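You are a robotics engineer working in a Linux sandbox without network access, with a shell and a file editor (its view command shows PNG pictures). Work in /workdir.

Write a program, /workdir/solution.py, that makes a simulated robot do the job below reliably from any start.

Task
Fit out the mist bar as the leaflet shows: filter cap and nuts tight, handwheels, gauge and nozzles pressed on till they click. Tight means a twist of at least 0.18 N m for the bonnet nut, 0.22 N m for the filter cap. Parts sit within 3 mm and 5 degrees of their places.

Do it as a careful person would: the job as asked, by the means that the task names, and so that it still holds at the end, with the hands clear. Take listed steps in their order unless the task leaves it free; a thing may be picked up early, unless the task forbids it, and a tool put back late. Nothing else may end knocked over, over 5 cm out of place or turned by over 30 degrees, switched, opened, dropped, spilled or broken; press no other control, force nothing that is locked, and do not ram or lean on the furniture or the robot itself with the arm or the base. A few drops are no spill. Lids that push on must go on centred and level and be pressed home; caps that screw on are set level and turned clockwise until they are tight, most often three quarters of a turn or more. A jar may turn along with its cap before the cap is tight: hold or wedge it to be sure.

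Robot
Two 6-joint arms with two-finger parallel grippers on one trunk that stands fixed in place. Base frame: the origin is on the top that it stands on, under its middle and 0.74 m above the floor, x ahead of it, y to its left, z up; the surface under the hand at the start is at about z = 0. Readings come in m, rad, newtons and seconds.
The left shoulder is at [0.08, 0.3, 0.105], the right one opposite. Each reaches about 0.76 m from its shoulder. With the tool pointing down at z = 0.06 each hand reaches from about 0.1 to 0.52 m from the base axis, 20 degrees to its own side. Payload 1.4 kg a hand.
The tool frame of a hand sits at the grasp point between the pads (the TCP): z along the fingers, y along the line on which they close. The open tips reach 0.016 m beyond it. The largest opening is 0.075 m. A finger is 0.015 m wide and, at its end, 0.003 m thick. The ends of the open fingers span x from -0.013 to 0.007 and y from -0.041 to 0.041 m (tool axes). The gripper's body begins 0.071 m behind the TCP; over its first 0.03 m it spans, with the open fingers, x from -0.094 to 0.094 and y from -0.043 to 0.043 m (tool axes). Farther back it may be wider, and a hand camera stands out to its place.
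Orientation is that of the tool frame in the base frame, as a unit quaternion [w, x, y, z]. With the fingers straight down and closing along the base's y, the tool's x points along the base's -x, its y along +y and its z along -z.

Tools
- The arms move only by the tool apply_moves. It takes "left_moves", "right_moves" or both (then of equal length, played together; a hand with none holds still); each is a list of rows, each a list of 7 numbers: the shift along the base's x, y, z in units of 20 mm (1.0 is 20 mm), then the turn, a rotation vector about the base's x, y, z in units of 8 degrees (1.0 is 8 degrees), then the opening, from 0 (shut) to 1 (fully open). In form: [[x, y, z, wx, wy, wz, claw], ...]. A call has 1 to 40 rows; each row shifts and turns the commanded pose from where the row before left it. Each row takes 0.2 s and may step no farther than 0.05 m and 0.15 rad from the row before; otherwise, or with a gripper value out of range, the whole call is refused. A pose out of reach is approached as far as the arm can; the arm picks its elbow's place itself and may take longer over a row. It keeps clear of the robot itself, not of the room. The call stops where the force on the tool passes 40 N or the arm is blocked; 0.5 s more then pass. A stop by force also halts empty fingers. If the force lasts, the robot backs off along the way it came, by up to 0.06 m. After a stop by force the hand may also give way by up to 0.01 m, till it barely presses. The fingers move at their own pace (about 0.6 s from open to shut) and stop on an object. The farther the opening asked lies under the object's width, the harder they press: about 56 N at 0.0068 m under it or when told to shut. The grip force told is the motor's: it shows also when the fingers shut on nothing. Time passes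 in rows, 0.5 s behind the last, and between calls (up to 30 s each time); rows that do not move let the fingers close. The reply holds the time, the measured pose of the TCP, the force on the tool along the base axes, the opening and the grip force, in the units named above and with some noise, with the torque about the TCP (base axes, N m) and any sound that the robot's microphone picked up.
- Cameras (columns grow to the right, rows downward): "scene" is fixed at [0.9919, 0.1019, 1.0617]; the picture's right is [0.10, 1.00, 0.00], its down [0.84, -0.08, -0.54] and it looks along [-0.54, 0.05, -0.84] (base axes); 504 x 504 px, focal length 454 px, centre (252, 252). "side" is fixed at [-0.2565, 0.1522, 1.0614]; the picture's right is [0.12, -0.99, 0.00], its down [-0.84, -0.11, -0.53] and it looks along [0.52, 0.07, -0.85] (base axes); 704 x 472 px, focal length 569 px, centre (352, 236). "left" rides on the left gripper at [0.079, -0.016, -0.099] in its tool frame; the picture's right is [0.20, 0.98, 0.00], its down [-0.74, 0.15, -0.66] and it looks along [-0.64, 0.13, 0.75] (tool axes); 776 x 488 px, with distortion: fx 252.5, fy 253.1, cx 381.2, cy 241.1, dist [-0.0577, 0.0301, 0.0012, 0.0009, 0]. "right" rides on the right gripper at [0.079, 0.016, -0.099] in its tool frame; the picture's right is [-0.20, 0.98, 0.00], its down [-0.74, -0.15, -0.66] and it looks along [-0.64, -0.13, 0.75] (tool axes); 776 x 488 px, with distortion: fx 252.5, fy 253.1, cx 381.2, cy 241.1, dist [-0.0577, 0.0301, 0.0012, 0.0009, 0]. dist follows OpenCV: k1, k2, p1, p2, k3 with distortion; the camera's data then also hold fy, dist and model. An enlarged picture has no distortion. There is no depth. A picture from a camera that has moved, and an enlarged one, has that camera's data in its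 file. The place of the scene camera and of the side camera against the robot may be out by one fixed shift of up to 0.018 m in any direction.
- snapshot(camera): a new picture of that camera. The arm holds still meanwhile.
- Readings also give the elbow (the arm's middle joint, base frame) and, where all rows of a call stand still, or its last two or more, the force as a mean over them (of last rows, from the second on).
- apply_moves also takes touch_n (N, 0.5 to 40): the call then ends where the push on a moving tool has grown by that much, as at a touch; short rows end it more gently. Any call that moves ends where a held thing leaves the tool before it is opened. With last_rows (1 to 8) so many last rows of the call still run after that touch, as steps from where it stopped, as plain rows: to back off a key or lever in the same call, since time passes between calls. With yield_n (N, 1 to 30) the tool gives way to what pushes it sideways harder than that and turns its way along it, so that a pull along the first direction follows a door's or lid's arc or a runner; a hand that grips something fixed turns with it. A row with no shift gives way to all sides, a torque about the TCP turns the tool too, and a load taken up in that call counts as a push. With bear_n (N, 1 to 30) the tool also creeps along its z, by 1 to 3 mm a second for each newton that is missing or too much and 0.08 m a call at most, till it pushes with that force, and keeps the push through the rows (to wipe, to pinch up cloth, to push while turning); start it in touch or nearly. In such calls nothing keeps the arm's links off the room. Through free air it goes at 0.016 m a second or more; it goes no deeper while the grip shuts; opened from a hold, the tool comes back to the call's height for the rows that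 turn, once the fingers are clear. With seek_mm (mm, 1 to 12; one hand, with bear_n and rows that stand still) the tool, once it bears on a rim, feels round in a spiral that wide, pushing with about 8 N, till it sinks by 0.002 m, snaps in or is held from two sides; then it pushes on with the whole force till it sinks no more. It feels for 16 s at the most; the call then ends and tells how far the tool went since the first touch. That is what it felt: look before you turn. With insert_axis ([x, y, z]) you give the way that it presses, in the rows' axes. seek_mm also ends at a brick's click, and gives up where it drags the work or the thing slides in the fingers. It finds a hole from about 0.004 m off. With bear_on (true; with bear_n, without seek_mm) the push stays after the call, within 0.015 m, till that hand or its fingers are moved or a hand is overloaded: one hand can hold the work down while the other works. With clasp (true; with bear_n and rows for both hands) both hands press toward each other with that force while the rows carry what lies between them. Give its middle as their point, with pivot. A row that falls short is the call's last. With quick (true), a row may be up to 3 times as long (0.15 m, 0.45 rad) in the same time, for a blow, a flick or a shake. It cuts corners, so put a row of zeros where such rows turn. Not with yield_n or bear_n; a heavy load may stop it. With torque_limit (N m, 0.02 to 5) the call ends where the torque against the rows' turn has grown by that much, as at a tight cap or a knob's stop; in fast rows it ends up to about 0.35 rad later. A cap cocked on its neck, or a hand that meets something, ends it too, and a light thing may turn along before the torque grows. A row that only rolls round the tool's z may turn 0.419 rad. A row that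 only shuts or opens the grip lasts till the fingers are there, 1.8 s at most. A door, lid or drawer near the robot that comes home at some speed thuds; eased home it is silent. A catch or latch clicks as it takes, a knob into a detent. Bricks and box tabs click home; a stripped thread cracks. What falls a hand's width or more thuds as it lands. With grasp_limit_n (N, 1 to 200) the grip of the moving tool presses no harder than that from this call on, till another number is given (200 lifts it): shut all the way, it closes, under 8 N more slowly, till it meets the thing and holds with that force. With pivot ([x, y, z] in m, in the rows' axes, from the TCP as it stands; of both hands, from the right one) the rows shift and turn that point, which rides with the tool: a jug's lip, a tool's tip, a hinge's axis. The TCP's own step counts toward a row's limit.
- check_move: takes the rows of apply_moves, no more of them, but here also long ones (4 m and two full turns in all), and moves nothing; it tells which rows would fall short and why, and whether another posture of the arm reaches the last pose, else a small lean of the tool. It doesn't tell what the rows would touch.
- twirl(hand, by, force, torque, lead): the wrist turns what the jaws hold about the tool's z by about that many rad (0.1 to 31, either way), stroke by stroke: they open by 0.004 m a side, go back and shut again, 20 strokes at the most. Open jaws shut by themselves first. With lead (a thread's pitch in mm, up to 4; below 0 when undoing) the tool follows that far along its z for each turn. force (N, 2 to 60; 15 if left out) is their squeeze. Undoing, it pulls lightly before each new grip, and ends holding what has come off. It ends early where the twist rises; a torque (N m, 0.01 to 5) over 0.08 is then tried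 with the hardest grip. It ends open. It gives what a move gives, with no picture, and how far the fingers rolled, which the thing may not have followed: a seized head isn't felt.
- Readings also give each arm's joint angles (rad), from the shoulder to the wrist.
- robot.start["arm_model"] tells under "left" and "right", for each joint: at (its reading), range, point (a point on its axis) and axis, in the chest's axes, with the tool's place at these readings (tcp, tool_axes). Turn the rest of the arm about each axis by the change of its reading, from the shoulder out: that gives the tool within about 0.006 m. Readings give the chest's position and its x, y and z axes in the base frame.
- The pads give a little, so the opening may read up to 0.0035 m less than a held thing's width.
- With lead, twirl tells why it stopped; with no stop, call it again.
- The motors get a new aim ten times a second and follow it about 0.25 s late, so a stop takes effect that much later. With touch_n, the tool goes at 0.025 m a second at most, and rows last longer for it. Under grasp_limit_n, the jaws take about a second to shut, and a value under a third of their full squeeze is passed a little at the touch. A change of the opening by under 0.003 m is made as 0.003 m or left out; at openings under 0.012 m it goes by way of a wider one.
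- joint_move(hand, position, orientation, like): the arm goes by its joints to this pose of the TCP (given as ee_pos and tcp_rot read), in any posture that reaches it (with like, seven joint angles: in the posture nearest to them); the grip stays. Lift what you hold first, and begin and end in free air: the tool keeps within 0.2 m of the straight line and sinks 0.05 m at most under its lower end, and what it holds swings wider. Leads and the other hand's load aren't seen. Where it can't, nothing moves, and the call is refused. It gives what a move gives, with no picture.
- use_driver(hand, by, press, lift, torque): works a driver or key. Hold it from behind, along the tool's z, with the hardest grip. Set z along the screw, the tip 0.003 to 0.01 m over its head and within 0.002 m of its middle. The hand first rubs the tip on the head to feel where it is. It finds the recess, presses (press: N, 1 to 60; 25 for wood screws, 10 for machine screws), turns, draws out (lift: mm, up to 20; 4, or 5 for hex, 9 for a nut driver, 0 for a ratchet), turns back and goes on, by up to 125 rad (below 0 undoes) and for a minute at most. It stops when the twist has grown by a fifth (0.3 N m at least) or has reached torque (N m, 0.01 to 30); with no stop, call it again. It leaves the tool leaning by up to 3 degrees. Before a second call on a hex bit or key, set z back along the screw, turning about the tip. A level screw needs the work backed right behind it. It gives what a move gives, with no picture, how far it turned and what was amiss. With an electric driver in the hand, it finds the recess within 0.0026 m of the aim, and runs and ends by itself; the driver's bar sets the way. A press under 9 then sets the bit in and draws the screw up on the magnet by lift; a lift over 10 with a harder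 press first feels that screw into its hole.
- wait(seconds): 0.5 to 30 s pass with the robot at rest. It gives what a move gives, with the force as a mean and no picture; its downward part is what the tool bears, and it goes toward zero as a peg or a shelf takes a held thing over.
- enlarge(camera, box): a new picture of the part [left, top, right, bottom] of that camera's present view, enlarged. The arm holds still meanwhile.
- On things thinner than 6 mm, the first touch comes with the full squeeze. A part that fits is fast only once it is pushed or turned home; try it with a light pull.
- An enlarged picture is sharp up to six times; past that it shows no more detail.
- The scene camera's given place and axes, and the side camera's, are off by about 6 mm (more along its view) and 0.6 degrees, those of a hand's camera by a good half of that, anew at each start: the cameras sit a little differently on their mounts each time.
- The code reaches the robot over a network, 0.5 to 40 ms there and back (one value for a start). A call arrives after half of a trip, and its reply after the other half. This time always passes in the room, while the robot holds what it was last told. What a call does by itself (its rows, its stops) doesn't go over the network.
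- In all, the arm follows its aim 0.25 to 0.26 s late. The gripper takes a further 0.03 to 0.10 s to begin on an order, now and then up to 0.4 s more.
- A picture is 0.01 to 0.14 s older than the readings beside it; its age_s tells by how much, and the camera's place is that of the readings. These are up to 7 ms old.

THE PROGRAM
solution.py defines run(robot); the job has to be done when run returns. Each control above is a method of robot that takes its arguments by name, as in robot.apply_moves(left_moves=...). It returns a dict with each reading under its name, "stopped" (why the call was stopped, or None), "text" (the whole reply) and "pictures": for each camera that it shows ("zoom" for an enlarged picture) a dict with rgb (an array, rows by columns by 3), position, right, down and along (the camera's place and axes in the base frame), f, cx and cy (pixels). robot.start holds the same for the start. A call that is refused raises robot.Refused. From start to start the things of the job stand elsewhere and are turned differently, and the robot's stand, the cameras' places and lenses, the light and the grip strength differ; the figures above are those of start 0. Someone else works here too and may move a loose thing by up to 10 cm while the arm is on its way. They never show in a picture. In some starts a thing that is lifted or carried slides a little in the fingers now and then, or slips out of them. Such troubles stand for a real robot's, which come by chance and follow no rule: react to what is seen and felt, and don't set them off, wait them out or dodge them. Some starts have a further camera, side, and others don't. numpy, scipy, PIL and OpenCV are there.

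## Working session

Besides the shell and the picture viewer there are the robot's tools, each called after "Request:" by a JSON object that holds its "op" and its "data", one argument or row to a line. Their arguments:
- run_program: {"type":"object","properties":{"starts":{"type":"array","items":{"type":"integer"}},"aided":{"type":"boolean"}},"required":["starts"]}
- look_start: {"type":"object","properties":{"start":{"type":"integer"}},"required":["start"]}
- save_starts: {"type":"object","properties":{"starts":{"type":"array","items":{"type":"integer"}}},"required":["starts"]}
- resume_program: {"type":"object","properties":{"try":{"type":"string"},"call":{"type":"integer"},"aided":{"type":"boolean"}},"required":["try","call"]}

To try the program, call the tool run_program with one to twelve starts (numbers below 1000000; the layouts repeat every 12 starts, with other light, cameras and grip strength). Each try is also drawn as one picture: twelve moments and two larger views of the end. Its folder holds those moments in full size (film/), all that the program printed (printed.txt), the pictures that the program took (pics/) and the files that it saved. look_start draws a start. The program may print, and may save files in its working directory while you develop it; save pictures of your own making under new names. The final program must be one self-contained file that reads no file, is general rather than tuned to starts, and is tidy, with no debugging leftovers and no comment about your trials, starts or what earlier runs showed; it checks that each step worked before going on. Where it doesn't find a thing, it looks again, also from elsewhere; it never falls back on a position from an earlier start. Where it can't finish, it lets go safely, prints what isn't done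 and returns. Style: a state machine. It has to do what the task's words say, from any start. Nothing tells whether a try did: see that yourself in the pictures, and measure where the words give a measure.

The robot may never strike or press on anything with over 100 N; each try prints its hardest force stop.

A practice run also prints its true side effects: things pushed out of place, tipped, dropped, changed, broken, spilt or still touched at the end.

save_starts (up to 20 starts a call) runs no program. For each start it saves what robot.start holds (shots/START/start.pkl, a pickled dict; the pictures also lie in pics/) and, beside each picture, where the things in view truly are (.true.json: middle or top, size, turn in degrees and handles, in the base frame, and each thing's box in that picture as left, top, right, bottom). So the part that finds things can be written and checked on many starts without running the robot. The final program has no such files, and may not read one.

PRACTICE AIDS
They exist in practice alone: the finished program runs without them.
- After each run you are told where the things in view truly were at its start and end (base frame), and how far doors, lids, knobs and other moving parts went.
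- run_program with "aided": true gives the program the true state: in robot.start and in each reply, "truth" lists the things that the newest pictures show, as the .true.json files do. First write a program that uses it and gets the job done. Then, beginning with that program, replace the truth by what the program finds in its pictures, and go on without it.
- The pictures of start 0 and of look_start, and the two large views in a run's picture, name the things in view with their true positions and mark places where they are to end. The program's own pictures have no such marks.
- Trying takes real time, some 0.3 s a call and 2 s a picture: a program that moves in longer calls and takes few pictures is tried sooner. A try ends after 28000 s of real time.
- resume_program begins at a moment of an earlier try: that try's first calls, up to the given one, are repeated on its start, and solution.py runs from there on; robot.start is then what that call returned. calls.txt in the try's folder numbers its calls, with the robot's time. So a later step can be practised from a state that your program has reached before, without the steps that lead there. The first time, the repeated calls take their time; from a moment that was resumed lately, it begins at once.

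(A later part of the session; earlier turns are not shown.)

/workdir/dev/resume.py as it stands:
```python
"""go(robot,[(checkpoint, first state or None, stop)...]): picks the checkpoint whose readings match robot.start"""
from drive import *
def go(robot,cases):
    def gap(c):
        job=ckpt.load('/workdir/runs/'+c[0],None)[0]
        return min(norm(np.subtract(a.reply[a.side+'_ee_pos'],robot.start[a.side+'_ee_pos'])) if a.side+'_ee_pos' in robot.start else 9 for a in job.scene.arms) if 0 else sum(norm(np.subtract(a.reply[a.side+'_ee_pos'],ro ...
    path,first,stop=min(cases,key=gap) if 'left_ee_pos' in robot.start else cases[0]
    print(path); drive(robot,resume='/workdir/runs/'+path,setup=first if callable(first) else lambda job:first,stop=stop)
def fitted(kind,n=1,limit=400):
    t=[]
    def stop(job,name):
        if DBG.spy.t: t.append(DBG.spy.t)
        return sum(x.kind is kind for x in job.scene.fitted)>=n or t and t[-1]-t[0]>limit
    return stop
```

View /workdir/v/m.png

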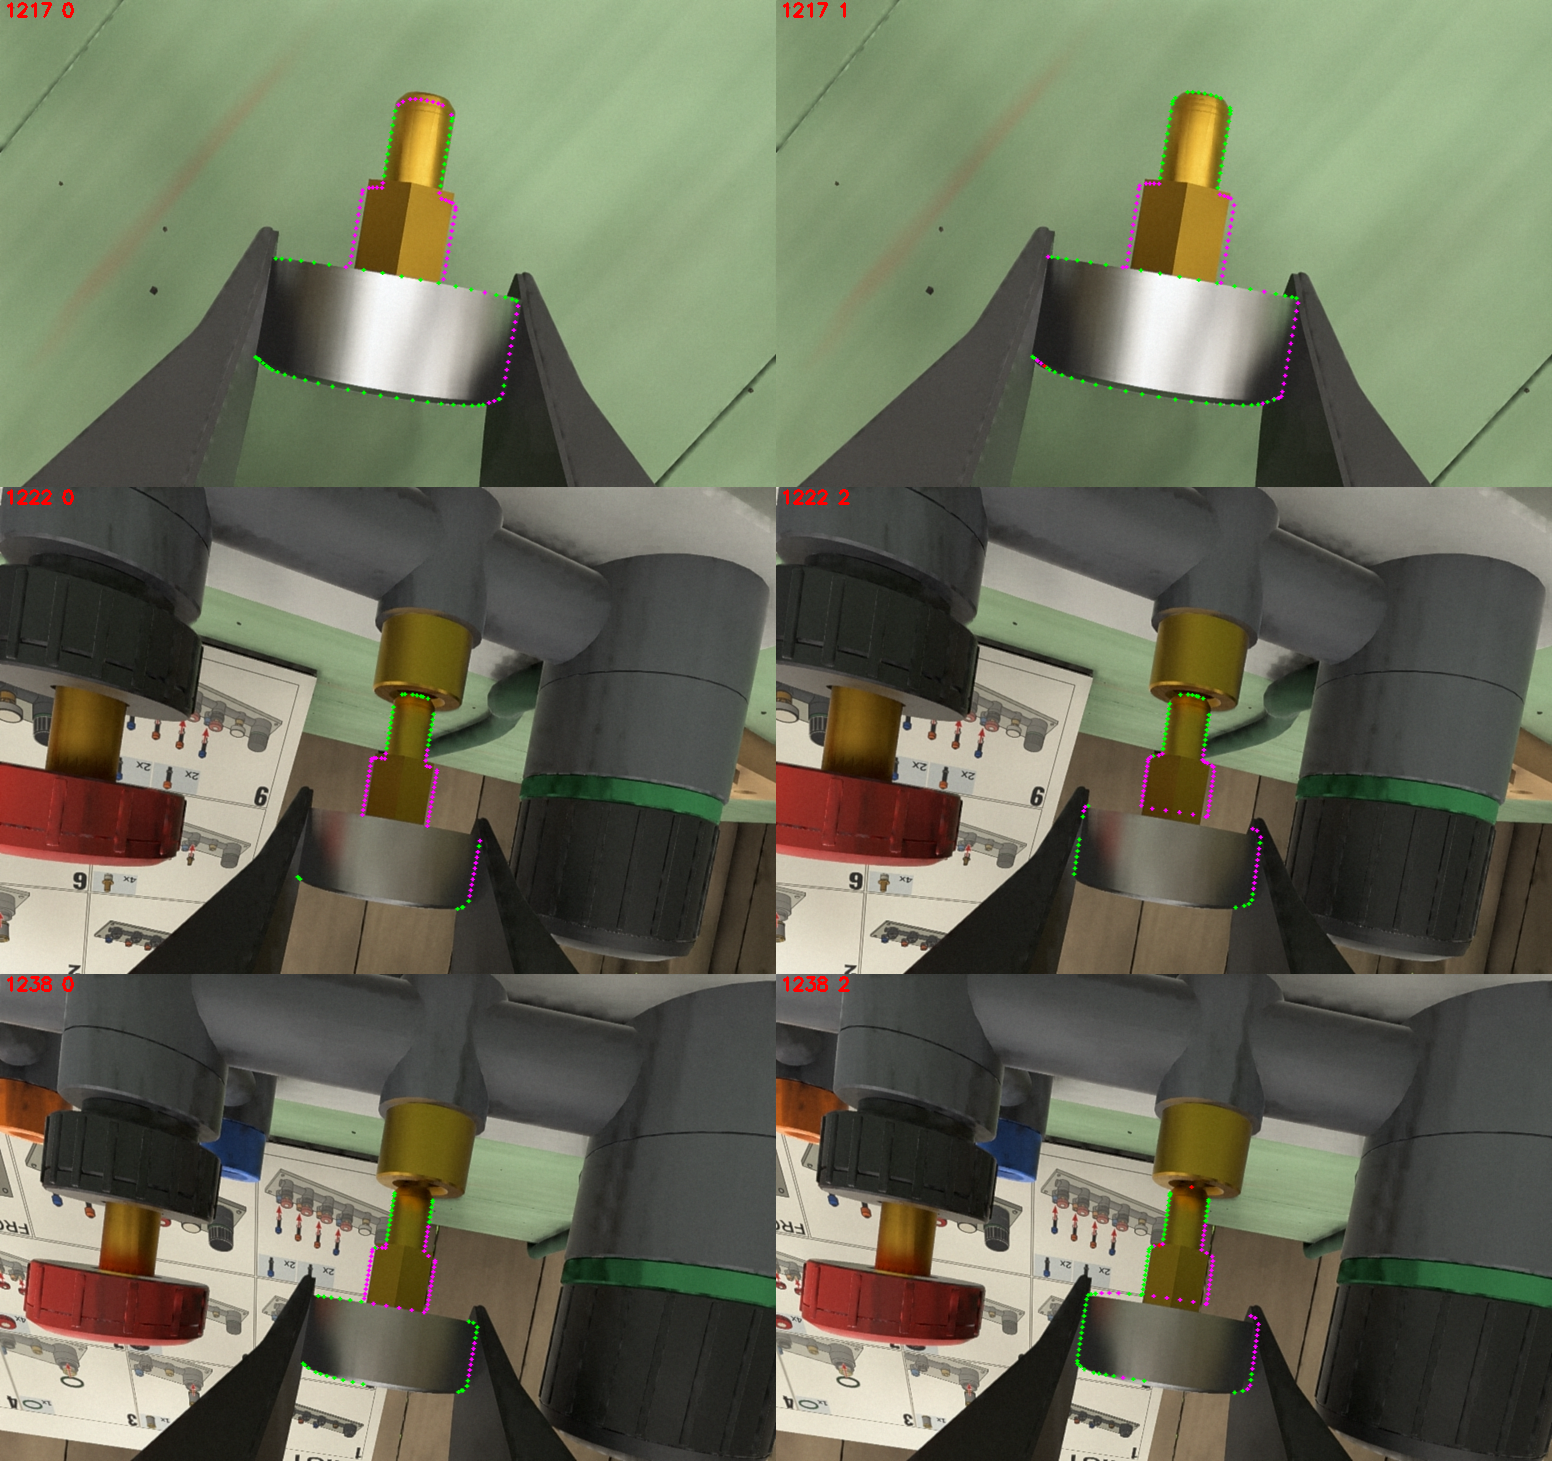

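```bash
cd /workdir && ls && wc -l src/*.py && cat solution.py
```

```text
build.py
dev
mont.py
pics
runs
shots
solution.py
src
start0
v
    89 src/a_geom.py
   162 src/b_solids.py
   114 src/c_models.py
   272 src/d_view.py
    85 src/e_kin.py
    98 src/f_room.py
   331 src/g_arm.py
   428 src/h_find.py
   114 src/i_plan.py
   359 src/j_grasp.py
   118 src/k_survey.py
   634 src/l_job.py
  2804 total
import sys; sys.path.insert(0,'/workdir/dev')
from resume import *
def run(robot): go(robot,[('048_start48/c1155_look_back.pkl',None,fitted(GAUGE,1,600))])
```

```bash
cd /workdir && cat src/c_models.py && cat src/l_job.py
```

```text
# ---------------------------------------------------------------- the things of the job (sizes in mm)

class Kind:
    """A kind of loose thing: its shape, how many there are, the hue by which it is spotted and half the width of
    that spot, and the poses in which it rests on a level top."""

    def __init__(self, name, solids, count, hue, spot, rests, spacing):
        self.name, self.solids, self.count, self.rests = name, solids, count, rests
        self.hue, self.spot = HUES.index(hue), spot * MM
        self.skin = Skin(solids, spacing * MM)
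        self.middle = (self.skin.points.min(0) + self.skin.points.max(0)) / 2
        self.reach = float(np.linalg.norm(self.skin.points - self.middle, axis=1).max())


class PartKind(Kind):
    """A turned part. `holds` are the round stretches (radius, from, to) by which it is gripped. Each of its `rests`, the
    usual one first, is the tilt of its axis and the height of its foot."""

    def __init__(self, name, outline, count, hue, spot, holds, rests):
        shape = Lathe(outline)
        self.radius, self.height = shape.rz.max(0)
        self.holds = np.array(holds) * MM
        rests = [frame(rot_y(tilt * DEG), (0, 0, height * MM)) for tilt, height in rests]
        super().__init__(name, [shape], count, hue, spot, rests, 1.6 + self.radius / MM / 6)


def nozzle(colour):
    outline = [(0, 0, "black"), (3.9, 0), (4.9, 1), (4.9, 14.6), (7.9, 14.6), (7.9, 18.5), (5.8, 21.2), (5.8, 59.6, colour), (10, 59.6),
               (10, 72.8), (5, 79), (2.1, 79, "brass"), (2.1, 80.4), (0, 80.4)]
    return PartKind(colour + " nozzle", outline, 2, colour, 8, [(5.8, 22, 59), (10, 59.6, 72.8)], [(87.4, 7.3), (0, 0)])


SCREEN = PartKind("filter screen", [
    (0, 0, "yellow"), (15, 0), (15.4, 0.5), (15.4, 6.8), (14.6, 6.8, "mesh"), (14.6, 55.3, "yellow"), (15.4, 55.3), (15.4, 61.5),
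    (15, 62), (11.3, 62, "brass bore"), (11.3, 55, "bore"), (11.3, 20), (0, 20)], 1, "yellow", 4, [(15.3, 0, 62)], [(0, 0), (90, 15.4)])
RING = PartKind("sealing ring", [
    (23.3, 0, "green side"), (27, 0), (27.5, 0.5), (27.5, 5.5, "green"), (27, 6), (23.3, 6, "green side"), (23.3, 0)],
    1, "green", 2.6, [], [(0, 0)])
CAP = PartKind("filter cap", [(22, 0, "black"), (27.2, 0), (27.2, 31), (26, 35.4, "black top"), (20.3, 38.4), (0, 38.4)],
               1, "dark", 22, [(27.2, 0, 31)], [(0, 0), (180, 38.4), (90, 27.2)])
CARTRIDGE = PartKind("cartridge", [
    (0, 0, "steel"), (7, 0), (8, 1), (8, 6.3, "rubber"), (8, 8.2, "steel"), (8, 18.2, "rubber"), (8, 20.1, "steel"), (8, 25.6, "brass"),
    (11.3, 25.6), (11.3, 28.7), (5.9, 28.7), (5.9, 56.7), (4.6, 58), (0, 58)], 4, "yellow", 7, [(5.9, 29, 57), (8, 1, 25)], [(0, 0), (82.6, 7.9)])
NUT = PartKind("bonnet nut", [(13, 0, "black"), (18.1, 0), (18.1, 15, "black top"), (17.1, 16), (6.6, 16, "black"), (6.6, 12), (13, 12), (13, 0)],
               4, "dark", 10, [(18.1, 0, 15)], [(0, 0), (180, 16), (90, 18.1)])
WHEEL = PartKind("handwheel", [(6, 0, "red side"), (19, 0), (19, 12.7, "red"), (17.1, 15), (8, 15, "white"), (0, 15)],
                 4, "red", 7, [(19, 0, 12.7)], [(0, 0), (180, 15), (90, 19)])
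GAUGE = PartKind("gauge", [
    (0, 0, "brass"), (3.8, 0), (4.8, 1), (4.8, 15.5), (7.9, 15.5), (7.9, 29.5, "chrome"), (20.8, 29.5), (20.8, 45.4),
    (18.4, 46.8, "white"), (0, 46.8)], 1, "white", 9, [(20.8, 29.5, 45.4)], [(0, 0), (180, 46.8), (61, 4), (90, 20.8)])
BLUE, ORANGE = nozzle("blue"), nozzle("orange")

FILTER_AT, GAUGE_AT = (-135, 0), (-67, 0)
VALVES_AT = [(70 * i, 0) for i in range(4)]
NOZZLES_AT = [((70 * i, 66), kind) for i, kind in enumerate((BLUE, ORANGE, ORANGE, BLUE))]


class Seat:
    """Where a part goes: its place on the bar, the heights of its foot at which it clears what stands there, enters
    and is home, and whether it is laid in, pressed or screwed."""

    def __init__(self, kind, at, over, entry, home, fixing):
        self.kind, self.pose, self.fixing = kind, at_mm(*at, home), fixing
        self.over, self.entry, self.home = over * MM, entry * MM, home * MM


STEPS = [[Seat(SCREEN, FILTER_AT, 85.7, 85.7, 40.2, "lay")], [Seat(RING, FILTER_AT, 102.5, 85.7, 66.2, "lay")],
         [Seat(CAP, FILTER_AT, 102.5, 85.7, 72, "screw")], [Seat(CARTRIDGE, at, 65.7, 65.7, 40.5, "lay") for at in VALVES_AT],
         [Seat(NUT, at, 98.7, 86.7, 57, "screw") for at in VALVES_AT], [Seat(WHEEL, at, 98.7, 98.7, 88.8, "press") for at in VALVES_AT],
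         [Seat(GAUGE, GAUGE_AT, 55.7, 55.7, 40.5, "press")], [Seat(kind, at, 49.7, 49.7, 35.3, "press") for at, kind in NOZZLES_AT]]


def post(at, body, shoulder_z, neck, top, bore, depth, paint="grey"):
    inner = "bore" if paint == "grey" else paint + " bore"
    return Lathe([(0, 11.3, "grey"), (body, 11.3), (body, shoulder_z - 0.6), (body - 0.6, shoulder_z), (neck, shoulder_z + 0.01, paint),
                  (neck, top - 0.6), (neck - 0.6, top), (bore + 1.3, top), (bore, top - 1.3, inner), (bore, top - depth),
                  (0, top - depth)], at_mm(*at))


BAR = [block((-179.5, 249.5), (-40, 94), (0, 11.3), "plate"), rod(11.3, (-135, 0, 23.8), (235, 0, 23.8), "grey"),
       post(FILTER_AT, 27.7, 66.2, 21.5, 85.7, 16.3, 45.5), post(GAUGE_AT, 12.7, 40.7, 11, 55.7, 5.3, 15.5, "brass"),
       *(post(at, 16.7, 52.2, 12.4, 65.7, 8.4, 25) for at in VALVES_AT),
       *(post(at, 11.7, 33.7, 11, 49.7, 5.3, 14.5, kind.name.split()[0]) for at, kind in NOZZLES_AT),
       *(rod(7.3, (x, 10, 22), (x, 66, 22), "grey") for x, _ in VALVES_AT)]
HOSE = [rod(9, a, b, "hose") for a, b in itertools.pairwise(
    [(-135, 20, 23.5), (-137, 65, 22), (-152, 100, 16), (-196, 155, 9), (-215, 220, 9), (-222, 340, 9)])]
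WALL = [block((-900, 1000), (480, 560), (0, 900), "unknown"), block((-900, -765), (-900, 560), (0, 900), "unknown")]
BAR_SKIN = Skin(BAR, 14 * MM)
SHEET = Hull(list(itertools.product((-208, 208), (0, 4), (0, 298))), "paper", frame(rot_x(-30.2 * DEG), (0, 0, 7 * MM)))
EASEL = [block((-214, 214), (10, 200), (-10, 100), "unknown")]
LEAFLET = Kind("leaflet", [SHEET], 1, "white", 25, [np.eye(4)], 18)
LEAFLET.skin.paint[:] = PAINT["white"]  # its drawings may be of any hue, but only the white tells where it is
BIG_RACK = Kind("big rack", [block((-94, 94), (-55, 55), (0, 24), "wood")], 1, "wood", 22, [np.eye(4)], 9)
PEG = Lathe([(0, 20, "wood side"), (25, 20), (25, 28), (18.8, 28), (18.8, 33, "wood"), (17.8, 34), (0, 34)], at_mm(30, 0))
SMALL_RACK = Kind("ring rack", [block((-70, 70), (-31, 31), (0, 20), "wood"), PEG], 1, "wood", 18, [np.eye(4)], 7)
RACKS, PEG_STEP = (BIG_RACK, SMALL_RACK), 28 * MM
FIXTURES = (LEAFLET, *RACKS)
PARTS = (WHEEL, BLUE, ORANGE, SCREEN, CARTRIDGE, GAUGE, RING, CAP, NUT)

STAND = [rod(54, (0, 0, 0), (0, 0, 60), "unknown"), rod(40, (0, 0, 60), (0, 0, 110), "unknown"), rod(22, (0, 0, 100), (-325, 0, 1000), "unknown")]
ARM_FOOT = [block((-37, 37), (-101, 101), (0, 20), "unknown"), rod(40, (0, 0, 20), (0, 0, 105), "unknown")]
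LIMBS = ((1, [rod(46, (0, 0, -35), (0, 0, 300), "unknown")]), (2, [rod(42, (-55, 0, -20), (-60, 0, 280), "unknown")]))
WRIST = [rod(60, (-35, 0, -260), (-35, 0, -70), "unknown"), rod(18, (0, 0, -115), (100, 0, -108), "unknown")]

FINGER_CUTS = ((14.2, 5.6, -6.5, -0.1, 2.9), (-12.6, 5.7, -29.6, 0.7, 7.7), (-56, 6.1, -66.9, 3.5, 25.6))
FINGERS = [(side, [(x, side * y, z) for z, front, back, inner, outer in FINGER_CUTS[k:k + 2] for x in (front, back) for y in (inner, outer)])
           for side in (1, -1) for k in (0, 1)]
PALM = [block((-97, 10), (-70, 70), (-95, -55), "unknown"), block((-97, 0), (-50, 50), (-150, -95), "unknown")]


def fingers(gap):
    return [Hull(corners, "finger", frame(None, (0, side * gap / 2, 0))) for side, corners in FINGERS]


# ---------------------------------------------------------------- the job

SQUEEZE = {SCREEN: 25, RING: 25}
FIRMEST = {"lay": 12, "screw": 4, "press": 32}
PITCH, STROKE, FREE_TURN, TIGHT = 2 * MM, 30 * DEG, 990 * DEG, 0.38


class Job:
    """The state machine. Each state does one thing, checks it, and returns the state to go on with."""

    def __init__(self, robot):
        self.robot, self.scene = robot, Scene(robot)
        self.survey, self.chance = Survey(self.scene), np.random.default_rng(2)
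        self.todo, self.undone, self.tries = [list(step) for step in STEPS], [], collections.Counter()
        self.move, self.seat, self.tool, self.unchecked = None, None, None, []
        self.slip, self.placed, self.felt = np.eye(4), False, False
        self.level, self.turned, self.ahead, self.sweep, self.twists = 0.0, 0.0, 0.0, 0.0, []

    def run(self):
        state = self.look_round
        while state:
            try:
                state = state()
            except self.robot.Refused:
                state = self.choose if self.may("refusal", 4) else self.finish if state != self.finish else None

    def may(self, what, most, within=None):
        """Counts a try at something for the present seat, or within one move, and tells whether it is still allowed."""
        self.tries[within or self.seat, what] += 1
        return self.tries[within or self.seat, what] <= most

    # ------------------------------------------------------------ what to do next

    def look_round(self):
        if not (self.survey.find_bar() and self.survey.calibrate()):
            return self.look_round if self.may("survey", 1) else self.finish
        for count in range(12):
            if count >= 4 and self.survey.complete():
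                break
            self.survey.look_further()
        note('known', count, [(k.name, len(self.scene.all_of(k))) for k in FIXTURES + PARTS if len(self.scene.all_of(k)) != k.count])  #D
        self.scene.floor, self.unchecked = 0, [thing for thing in self.scene.loose if thing.kind in PARTS]
        return self.choose

    def choose(self):
        scene = self.scene
        if any(arm.held for arm in scene.arms):
            return self.set_aside
        if self.unchecked:
            return self.rescue
        self.todo = [step for step in self.todo if step]
        if not self.todo:
            return self.finish
        self.seat = max(self.todo[0], key=lambda seat: min(norm((scene.bar @ seat.pose)[:3, 3] - shoulder(side)) for side in SIDES))
        self.move = plan_move(scene, self.seat, self.chance) or plan_clearing(scene, self.seat.kind, self.chance)
        if self.move is None:
            note('no move for', self.seat.kind.name, [t.middle * 1e3 for t in scene.all_of(self.seat.kind)])  #D
            return self.search
        m = self.move  #D
        note('MOVE', m.thing.kind.name, m.thing.middle * 1e3, m.arm.side, 'tilt', m.pick.grasps.tilt[m.grasp] / DEG, 'h', m.pick.grasps.pinch[m.grasp] * 1e3, 'skew', m.pick.skew / DEG, 'cost', m.cost, 'seat' if m.seat else 'table', (m.seat or m.put).pose[:3, 3] * 1e3)  #D
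        return self.approach if self.may("move", 12) else self.give_up

    def rescue(self):
        """Before anything is fitted, moves a part away from where it would later be hemmed in."""
        thing = self.unchecked[-1]
        self.move = plan_rescue(self.scene, thing, self.chance) if thing in self.scene.loose and self.may("rescue", 6, thing) else None
        if self.move:
            m = self.move  #D
            note('MOVE', m.thing.kind.name, m.thing.middle * 1e3, m.arm.side, 'tilt', m.pick.grasps.tilt[m.grasp] / DEG, 'skew', m.pick.skew / DEG, 'cost', m.cost, 'RESCUE', m.put.pose[:3, 3] * 1e3)  #D
            return self.approach
        self.unchecked.pop()
        return self.choose

    def search(self):
        """Looks for a part that is missing, or more closely at those for which there is no grasp."""
        scene, kind = self.scene, self.seat.kind
        if not self.may("search", 16):
            return self.give_up
        count, known = self.tries[self.seat, "search"], scene.all_of(kind)
        if count > 3:
            scene.astray.add(kind)
        if count % 6 == 0:
            scene.unseen = np.maximum(scene.unseen, 0.6)
        self.survey.look_further(np.array([known[count // 2 % len(known)].middle]) if known and count % 2 else None)
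        return self.choose

    def give_up(self):
        """Leaves out the present seat, and what would have to go on top of it."""
        left = [seat for step in self.todo for seat in step if norm(seat.pose[:2, 3] - self.seat.pose[:2, 3]) < MM]
        note('GIVE UP', [seat.kind.name for seat in left])  #D
        self.undone += left
        self.todo = [[seat for seat in step if seat not in left] for step in self.todo]
        return self.choose

    def finish(self):
        if self.move and self.move.arm.held:
            self.leave()
        for arm in self.scene.arms:
            self.park(arm)
        left = self.undone + [seat for step in self.todo for seat in step]
        print("Not done: " + ", ".join(seat.kind.name for seat in left) if left else "All parts are fitted.")

    def park(self, arm):
        return np.abs(arm.joints - PARKED).max() < 0.15 or Room(self.scene, arm).travel(PARKED)

    def hover(self, arm, tool, then=None):
        """Takes the tool to a pose by a free way, if it may then go straight on to another."""
        joints, inside = arm.solve(tool)
        onward = [] if then is None else [(arm.line_to(then, tool), SLOW)]
        return inside > 0 and Room(self.scene, arm).travel(joints, onward, rest=3)

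    # ------------------------------------------------------------ picking up

    def approach(self):
        move = self.move
        arm, self.tool = move.arm, move.pick.tool(move.grasp)
        self.park(self.scene.other(arm))
        arm.anchor()
        if Room(self.scene, arm).clear(arm.joints[None], hand_balls(arm.side, move.pick.opening))[0][0] > 4 * MM or self.park(arm):
            arm.grip(move.pick.opening)
        if self.hover(arm, arm.raised(self.tool, RISE), self.tool):
            return self.aim
        note('NO WAY')  #D
        arm.failures.append((self.tool, 8))
        self.tries[self.seat, "move"] -= 0.75
        return self.choose

    def aim(self):
        """Measures the part and its neighbours from above it, and checks that the grasp is still a good one."""
        scene, move = self.scene, self.move
        arm, thing, planned = move.arm, move.thing, move.pick.tool(move.grasp)
        for count in range(4):
            view = scene.look(arm, thing.middle, 0.075)
            scene.see_bar(view)
            found = scene.find_again(view, thing)
            shot(view, 'pick', [thing])  #D
            if not found:
                arm.failures.append((planned, 2))
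                return self.look_back
            if count == 0:
                scene.notice(view, sure=thing)
            wanted = levelled(thing.pose) @ inverse(move.pick.pose) @ planned
            note('seen', (wanted - planned)[:3, 3] * 1e3, 'slip', (view.slip @ wanted - wanted)[:3, 3] * 1e3, 'arm off', step_between(arm.raised(view.slip @ wanted, RISE), arm.pose) * 1e3)  #D
            if norm(step_between(planned, wanted) * [1, 1, 1, 0.2, 0.2, 0.2]) > 0.03 or not move.pick.allows(scene, thing, wanted, move.grasp):
< truncated lines 261-473 >
...nimum(*room.clear(path, room.tool_balls())), arm.inside(path)) > 0
        arm.follow((np.r_[[arm.joints], path[np.cumprod(free) > 0]], SLOW), free=False)
        thing.pose, self.slip = arm.pose @ thing.in_tool, np.eye(4)
        on_neck = thing.kind is RING and self.move.seat and norm(self.foot()[:2]) < 0.02
        self.let_go()
        return self.inspect_ring if on_neck else self.loosen

    def put_down(self):
        """Sets the part on the table."""
        scene, move = self.scene, self.move
        arm, thing = move.arm, move.thing
        self.sight()
        if not self.holds():
            return self.lost
        if self.slid():
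            return self.rethink
        arm.go(self.tool_for(2 * MM + arm.doubt_in_height(self.tool_for(0))), 0.006, rest=3)
        arm.dip(thing.in_tool[:3, 3], (arm.pose @ thing.in_tool - self.goal())[2, 3] + 9 * MM)
        note('put down', (arm.pose @ thing.in_tool - self.goal())[:3, 3] * 1e3)  #D
        thing.pose = shifted(levelled(move.put.pose), (arm.pose @ thing.in_tool - self.goal())[:3, 3] * [1, 1, 0])
        thing.blur, thing.level = 3 * MM, thing.middle[2]
        scene.loose.append(thing)
        self.let_go()
        if scene.find_again(scene.look(arm, thing.middle, 0.075), thing):
            return self.choose
        scene.astray.add(thing.kind)
        return self.look_back

    def let_go(self):
        arm = self.move.arm
        arm.follow(free=False, rest=0)
        arm.grip(max(self.move.put.opening, 0.011))
        arm.held = None
        arm.go(shifted(arm.pose, self.move.put.rise * UP), 0.012, free=False)

    # ------------------------------------------------------------ fitting

    def align(self):
        """Brings the part's foot over the mouth of its seat."""
        move = self.move
        arm, seat, mouth = move.arm, move.seat, move.seat.entry - move.seat.home
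        for _ in range(6):
            seen = self.sight(seat)
            if not self.holds():
                return self.lost
            if self.slid():
                return self.rethink
            if not seen and not self.may("part unseen", 2, move):
                return self.baulk
            foot = self.foot()
            off, lean, height = norm(foot[:2]), norm(foot[3:]), foot[2] - mouth
            if seen and off < 3.5 * MM and lean < 2 * DEG and 2 * MM < height < 9 * MM:
                break
            level = mouth + 5 * MM if off < 3.5 * MM or seat.over == seat.entry else max(foot[2], mouth + 5 * MM)
            arm.go(arm.unswung(self.tool_for(level), move.thing.in_tool[:3, 3]), 0.008, rest=3)
        else:
            if not self.may("out of line", 1, move) or off > 6 * MM:
                return self.baulk
        if not self.placed and self.may("seat unseen", 4):
            return self.baulk
        return self.lay_ring if seat.kind is RING else self.enter

    def enter(self):
        """Aims the foot finely and lowers it into the mouth."""
        move = self.move
        arm, seat, foot = move.arm, move.seat, move.thing.in_tool[:3, 3]
        mouth, misses = seat.entry - seat.home, self.tries[move, "miss"]
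        aside = 1.5 * MM * (misses > 1) * rot_z(2.4 * misses)[0]
        arm.nudge(foot, carry(self.goal(), (mouth - MM) * UP + aside), 0.5 * MM)
        note('nudged', self.foot() * 1e3)  #D
        arm.dip(foot, self.foot()[2] - mouth + 5.5 * MM)
        note('dipped', self.foot() * 1e3, 'depth', (mouth - self.foot()[2]) * 1e3)  #D
        if self.foot()[2] > mouth - 2.6 * MM:
            arm.go(shifted(arm.pose, -2.5 * MM * UP), 0.004, free=False, push=pushing(carry(arm.pose, foot), 4))
            note('pushed', self.foot() * 1e3, 'depth', (mouth - self.foot()[2]) * 1e3)  #D
        return self.push_home if self.foot()[2] < mouth - 2.6 * MM and norm(self.foot()[:2]) < 5 * MM else self.back_off

    def back_off(self):
        """Lifts a part that has missed the mouth. As its foot stood on the rim, what it seemed to be higher or lower
        than that tells by how much the camera misjudges its distance."""
        move = self.move
        arm, seat, mouth = move.arm, move.seat, move.seat.entry - move.seat.home
        if self.sight(seat) and abs(self.foot()[2] - mouth) < 4.5 * MM:
            line = unit(carry(arm.pose, move.thing.in_tool[:3, 3]) - (arm.pose @ arm.camera_in_tool())[:3, 3])
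            move.parallax += line * (self.foot()[2] - mouth + 0.5 * MM) / min(line[2], -0.6)
            note('parallax', move.parallax * 1e3, self.foot() * 1e3)  #D
        arm.go(shifted(arm.pose, (mouth + 7 * MM - self.foot()[2]) * UP), 0.006, free=False)
        return self.align if self.may("miss", 4, move) else self.baulk

    def lay_ring(self):
        """Hooks the ring's far side over the neck, draws it up against that and lets it slide down."""
        move = self.move
        arm, seat = move.arm, move.seat
        mouth, centre = seat.entry - seat.home, move.thing.in_tool[:3, 3]
        far = unit((carry(arm.pose, centre) - carry(arm.pose, CORNER)) * [1, 1, 0])
        level = self.tool_for(mouth + 9 * MM)
        pivot = carry(level, CORNER)
        arm.go(frame(rot_vec(np.cross(UP, far) * 7 * DEG), pivot + far * MM) @ shifted(level, -pivot), 0.008, rest=3)
        arm.nudge(centre, carry(self.goal(), mouth * UP) + far * MM, 0.4 * MM)
        note('ring over', self.foot() * 1e3, 'far', far @ self.goal()[:3, :3], truth_of(self))  #D
        arm.dip(CORNER, carry(arm.pose, CORNER)[2] - self.goal()[2, 3] - mouth + MM)
        note('ring down', self.foot() * 1e3, 'tip', (carry(arm.pose, CORNER)[2] - self.goal()[2, 3] - mouth) * 1e3)  #D
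        arm.nudge(centre, carry(self.goal(), self.foot()[2] * UP) - 1.5 * MM * far, 0.4 * MM)
        self.sight(seat)  #D
        self.let_go()
        return self.inspect_ring

    def inspect_ring(self):
        """Looks whether the ring has slid down the neck."""
        self.move.thing.pose = self.scene.bar @ self.move.seat.pose
        seen, part = self.see_let_go()
        if not seen or norm(part[:2, 3]) > 4 * MM:
            return self.loosen
        if part[2, 3] < 7 * MM and norm(part[:2, 2]) < 9 * DEG:
            return self.accept
        return self.press_ring if norm(part[:2, 2]) > 4 * DEG and self.may("press", 3, self.move) else self.loosen

    def press_ring(self):
        """With a fingertip, presses the side of a cocked ring that has stayed on the rim down past it."""
        scene, move = self.scene, self.move
        arm, ring, station = move.arm, move.thing, seat_station(Room(scene, move.arm), move.seat)
        high = unit(-ring.pose[:3, 2] * [1, 1, 0])
        along = ((station.tools @ np.r_[CORNER, 1])[..., :3] - station.pose[:3, 3]) @ high / RING_MIDDLE
        costs = station.costs + 40 * np.abs(1 - along)
        tool = shifted(station.tools[np.unravel_index(np.argmin(costs), costs.shape)], MM * high)
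        arm.grip(0, grasp_limit_n=10)
        if not np.isfinite(costs).any() or not self.hover(arm, shifted(self.slip @ tool, 0.025 * UP)):
            return self.loosen
        self.see_let_go()
        arm.go(shifted(self.slip @ tool, 9 * MM * UP), 0.008, rest=3)
        goal = carry(self.slip @ tool, CORNER) - 0.01 * UP
        arm.nudge(CORNER, goal + 0.01 * UP, 0.5 * MM)
        arm.dip(CORNER, carry(arm.pose, CORNER)[2] - goal[2])
        note('ring pressed', (carry(arm.pose, CORNER) - goal) * 1e3)  #D
        if carry(arm.pose, CORNER)[2] > goal[2] + 3 * MM:
            arm.go(shifted(arm.pose, -4 * MM * UP), 0.004, free=False, push=pushing(goal, 4))
            note('ring pressed', (carry(arm.pose, CORNER) - goal) * 1e3)  #D
            arm.follow(free=False, rest=0)
        arm.go(shifted(self.slip @ tool, 0.03 * UP), 0.012, free=False)
        return self.inspect_ring

    def push_home(self):
        """Takes the part down its seat, and pushes harder while it sticks."""
        arm, seat, force, lowest = self.move.arm, self.move.seat, 0, np.inf
        self.slip = shifted(self.slip, self.goal()[:3, :2] @ self.foot()[:2])
        arm.heard = ""
        for _ in range(30):
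            height = self.foot()[2]
            step = 3 * MM if force else np.clip(height - 2 * MM, 4 * MM, 0.012)
            played = arm.go(self.tool_for(height - step), 0.005, free=False, push=pushing(self.goal()[:3, 3], force))
            note('F', force, self.foot() * 1e3, arm.exerted()[:3], arm.heard)  #D
            force, lowest = force + 4 * (height - self.foot()[2] < 0.4 * step), min(lowest, self.foot()[2])
            astray = not played or self.foot()[2] < -0.01 or norm(self.foot()[:2]) > 7 * MM
            if "snap" in arm.heard or astray or force > FIRMEST[seat.fixing]:
                break
        leeway = (2 + self.tries[seat, "retake"] if seat.fixing == "lay" else 10) * MM
        self.felt = "snap" in arm.heard or seat.fixing != "press" and not astray and lowest < leeway
        if not self.felt:
            arm.follow(free=False)
            if self.sight(seat) and (norm(self.foot()[:2]) > 4 * MM or self.foot()[2] > (seat.entry - seat.home) / 2):
                return self.back_off
        return self.start_thread if seat.fixing == "screw" else self.release

    def start_thread(self):
        """Finds how far the hand can turn about the seat's axis."""
        self.level, self.turned, self.twists = self.foot()[2], 0.0, []
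        room, axis = Room(self.scene, self.move.arm), frame(None, self.goal()[:3, 3])
        tools = axis @ frames(turns(2, np.outer([-1, 1], SPINS[1:23])), np.zeros(3)) @ inverse(axis) @ self.tool_for(0)
        self.ahead, behind = SPINS[np.cumprod(tool_costs(room, tools, self.move.put.opening, self.level) < 9, 1).sum(1)]
        self.sweep = max(self.ahead + behind, 20 * DEG)
        note('thread', self.level * 1e3, 'ahead', self.ahead / DEG, 'sweep', self.sweep / DEG)  #D
        return self.screw

    def turn(self, angle, pace, **options):
        """Turns the tool clockwise about the seat's axis, at the height that the thread gives. Returns how far it went."""
        arm, axis, before = self.move.arm, frame(None, self.goal()[:3, 3]), self.move.arm.pose
        tool = self.tool_for(max(self.level - PITCH * self.turned / (2 * math.pi), 0))
        angles = np.linspace(0, -angle, 2 + int(abs(angle) / (2 * DEG)))
        arm.follow((solve_joints(arm.side, axis @ frames(turns(2, angles), np.zeros(3)) @ inverse(axis) @ tool)[0], pace), **options)
        went = angle - wrap(angle + step_between(before, arm.pose)[5])
        self.ahead -= went
        return went

    def twist(self, angle):
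        """Turns the gripped part, and returns by how much the twist then exceeds that of the free thread."""
        arm = self.move.arm
        went = self.turn(angle, 0.04, free=False, push=pushing(self.goal()[:3, 3], 3))
        self.turned += went
        self.twists.append(arm.wrench[5])
        note('twist', angle / DEG, 'went', went / DEG, 'sum', self.turned / DEG, self.foot() * 1e3, 'read', arm.wrench[5], arm.heard, truth_of(self))  #D
        return arm.wrench[5] - (np.median(self.twists[:-1]) if len(self.twists) > 3 else 0.05)

    def wind_back(self, angle):
        """Takes a new grip on the part, further back."""
        arm = self.move.arm
        arm.follow(free=False, rest=0)
        arm.grip(self.move.put.opening)
        self.turn(-min(angle, max(self.sweep - self.ahead, 0)), FAST)
        arm.grip(0, grasp_limit_n=55)

    def screw(self):
        """One short stroke, clockwise."""
        if self.ahead < 15 * DEG:
            self.wind_back(self.sweep)
        if not self.holds() or self.turned > 12 * math.pi or not self.may("stroke", 400):
            self.felt = False
            return self.release
        return self.tighten if self.twist(min(self.ahead, STROKE / 2 if self.turned > FREE_TURN else STROKE)) > 0.2 else self.screw

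    def tighten(self):
        """Turns on with a fresh grip, in small steps, till the part is surely tight."""
        self.wind_back(max(45 * DEG - self.ahead, 0))
        self.felt = self.holds() and any(self.twist(step * DEG) > TIGHT for step in (8, 9, 11, 14))
        return self.release if self.felt else self.screw

    def release(self):
        move = self.move
        move.thing.pose = shifted(self.scene.bar @ move.seat.pose, max(self.foot()[2], 0) * UP * (not self.felt))
        self.let_go()
        return self.inspect

    def see_let_go(self):
        """Measures the part that has been let go on its seat. Tells whether it is there, and its pose against its home."""
        scene, seat, thing = self.scene, self.move.seat, self.move.thing
        view = scene.look(self.move.arm, carry(self.goal(), [(0, 0, thing.kind.height), (0, 0, 0.02 - seat.home)]), 0.03, slip=self.slip)
        scene.loose.append(thing)
        if scene.see_seat(view, seat):
            self.slip = view.slip
        scene.loose.remove(thing)
        seen = scene.see_fitted(view, thing)
        part = inverse(scene.bar @ seat.pose) @ thing.pose
        note('INSPECT', thing.kind.name, 'felt', self.felt, 'seen', seen, part[:3, 3] * 1e3, part[:2, 2] / DEG, truth_of(self))  #D
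        return seen, part

    def inspect(self):
        """Looks whether the part sits at its home."""
        seat, (seen, part) = self.move.seat, self.see_let_go()
        in_line = norm(part[:2, 3]) < 4 * MM and norm(part[:2, 2]) < 9 * DEG
        self.felt |= seat.fixing == "lay" and seen and part[2, 3] < 1.5 * MM
        high = part[2, 3] > (8 if seat.kind is SCREEN else 3) * MM
        doubted = seen and (high or not in_line) and seat.fixing != "press" and self.may("doubt", 2)
        return self.accept if self.felt and not doubted else self.retake if in_line else self.loosen

    def accept(self):
        seat, thing = self.move.seat, self.move.thing
        note('FITTED', thing.kind.name)  #D
        thing.pose = seat.pose
        self.scene.fitted.append(thing)
        self.todo[0].remove(seat)
        return self.choose

    def retake(self):
        """Takes hold again of a part that stands on its seat but isn't home."""
        move = self.move
        arm, thing = move.arm, move.thing
        if not self.may("retake", 4):
            self.scene.loose.append(thing)
            return self.give_up
        thing.in_tool = thing.planned
        arm.go(self.tool_for(max(thing.pose[2, 3] - move.seat.home, 0)), 0.008, rest=3)
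        arm.grip(0, grasp_limit_n=SQUEEZE.get(thing.kind, 55))
        arm.held = thing
        return self.push_home if self.holds() else self.lost

    def loosen(self):
        """Counts a part that has missed its seat among the loose things again."""
        scene, thing = self.scene, self.move.thing
        note('LOOSEN')  #D
        thing.level = thing.middle[2]
        scene.loose.append(thing)
        scene.astray.add(thing.kind)
        return self.choose if scene.find_again(scene.look(self.move.arm, thing.middle, 0.075, slip=self.slip), thing) else self.look_back


def run(robot):
    Job(robot).run()
```

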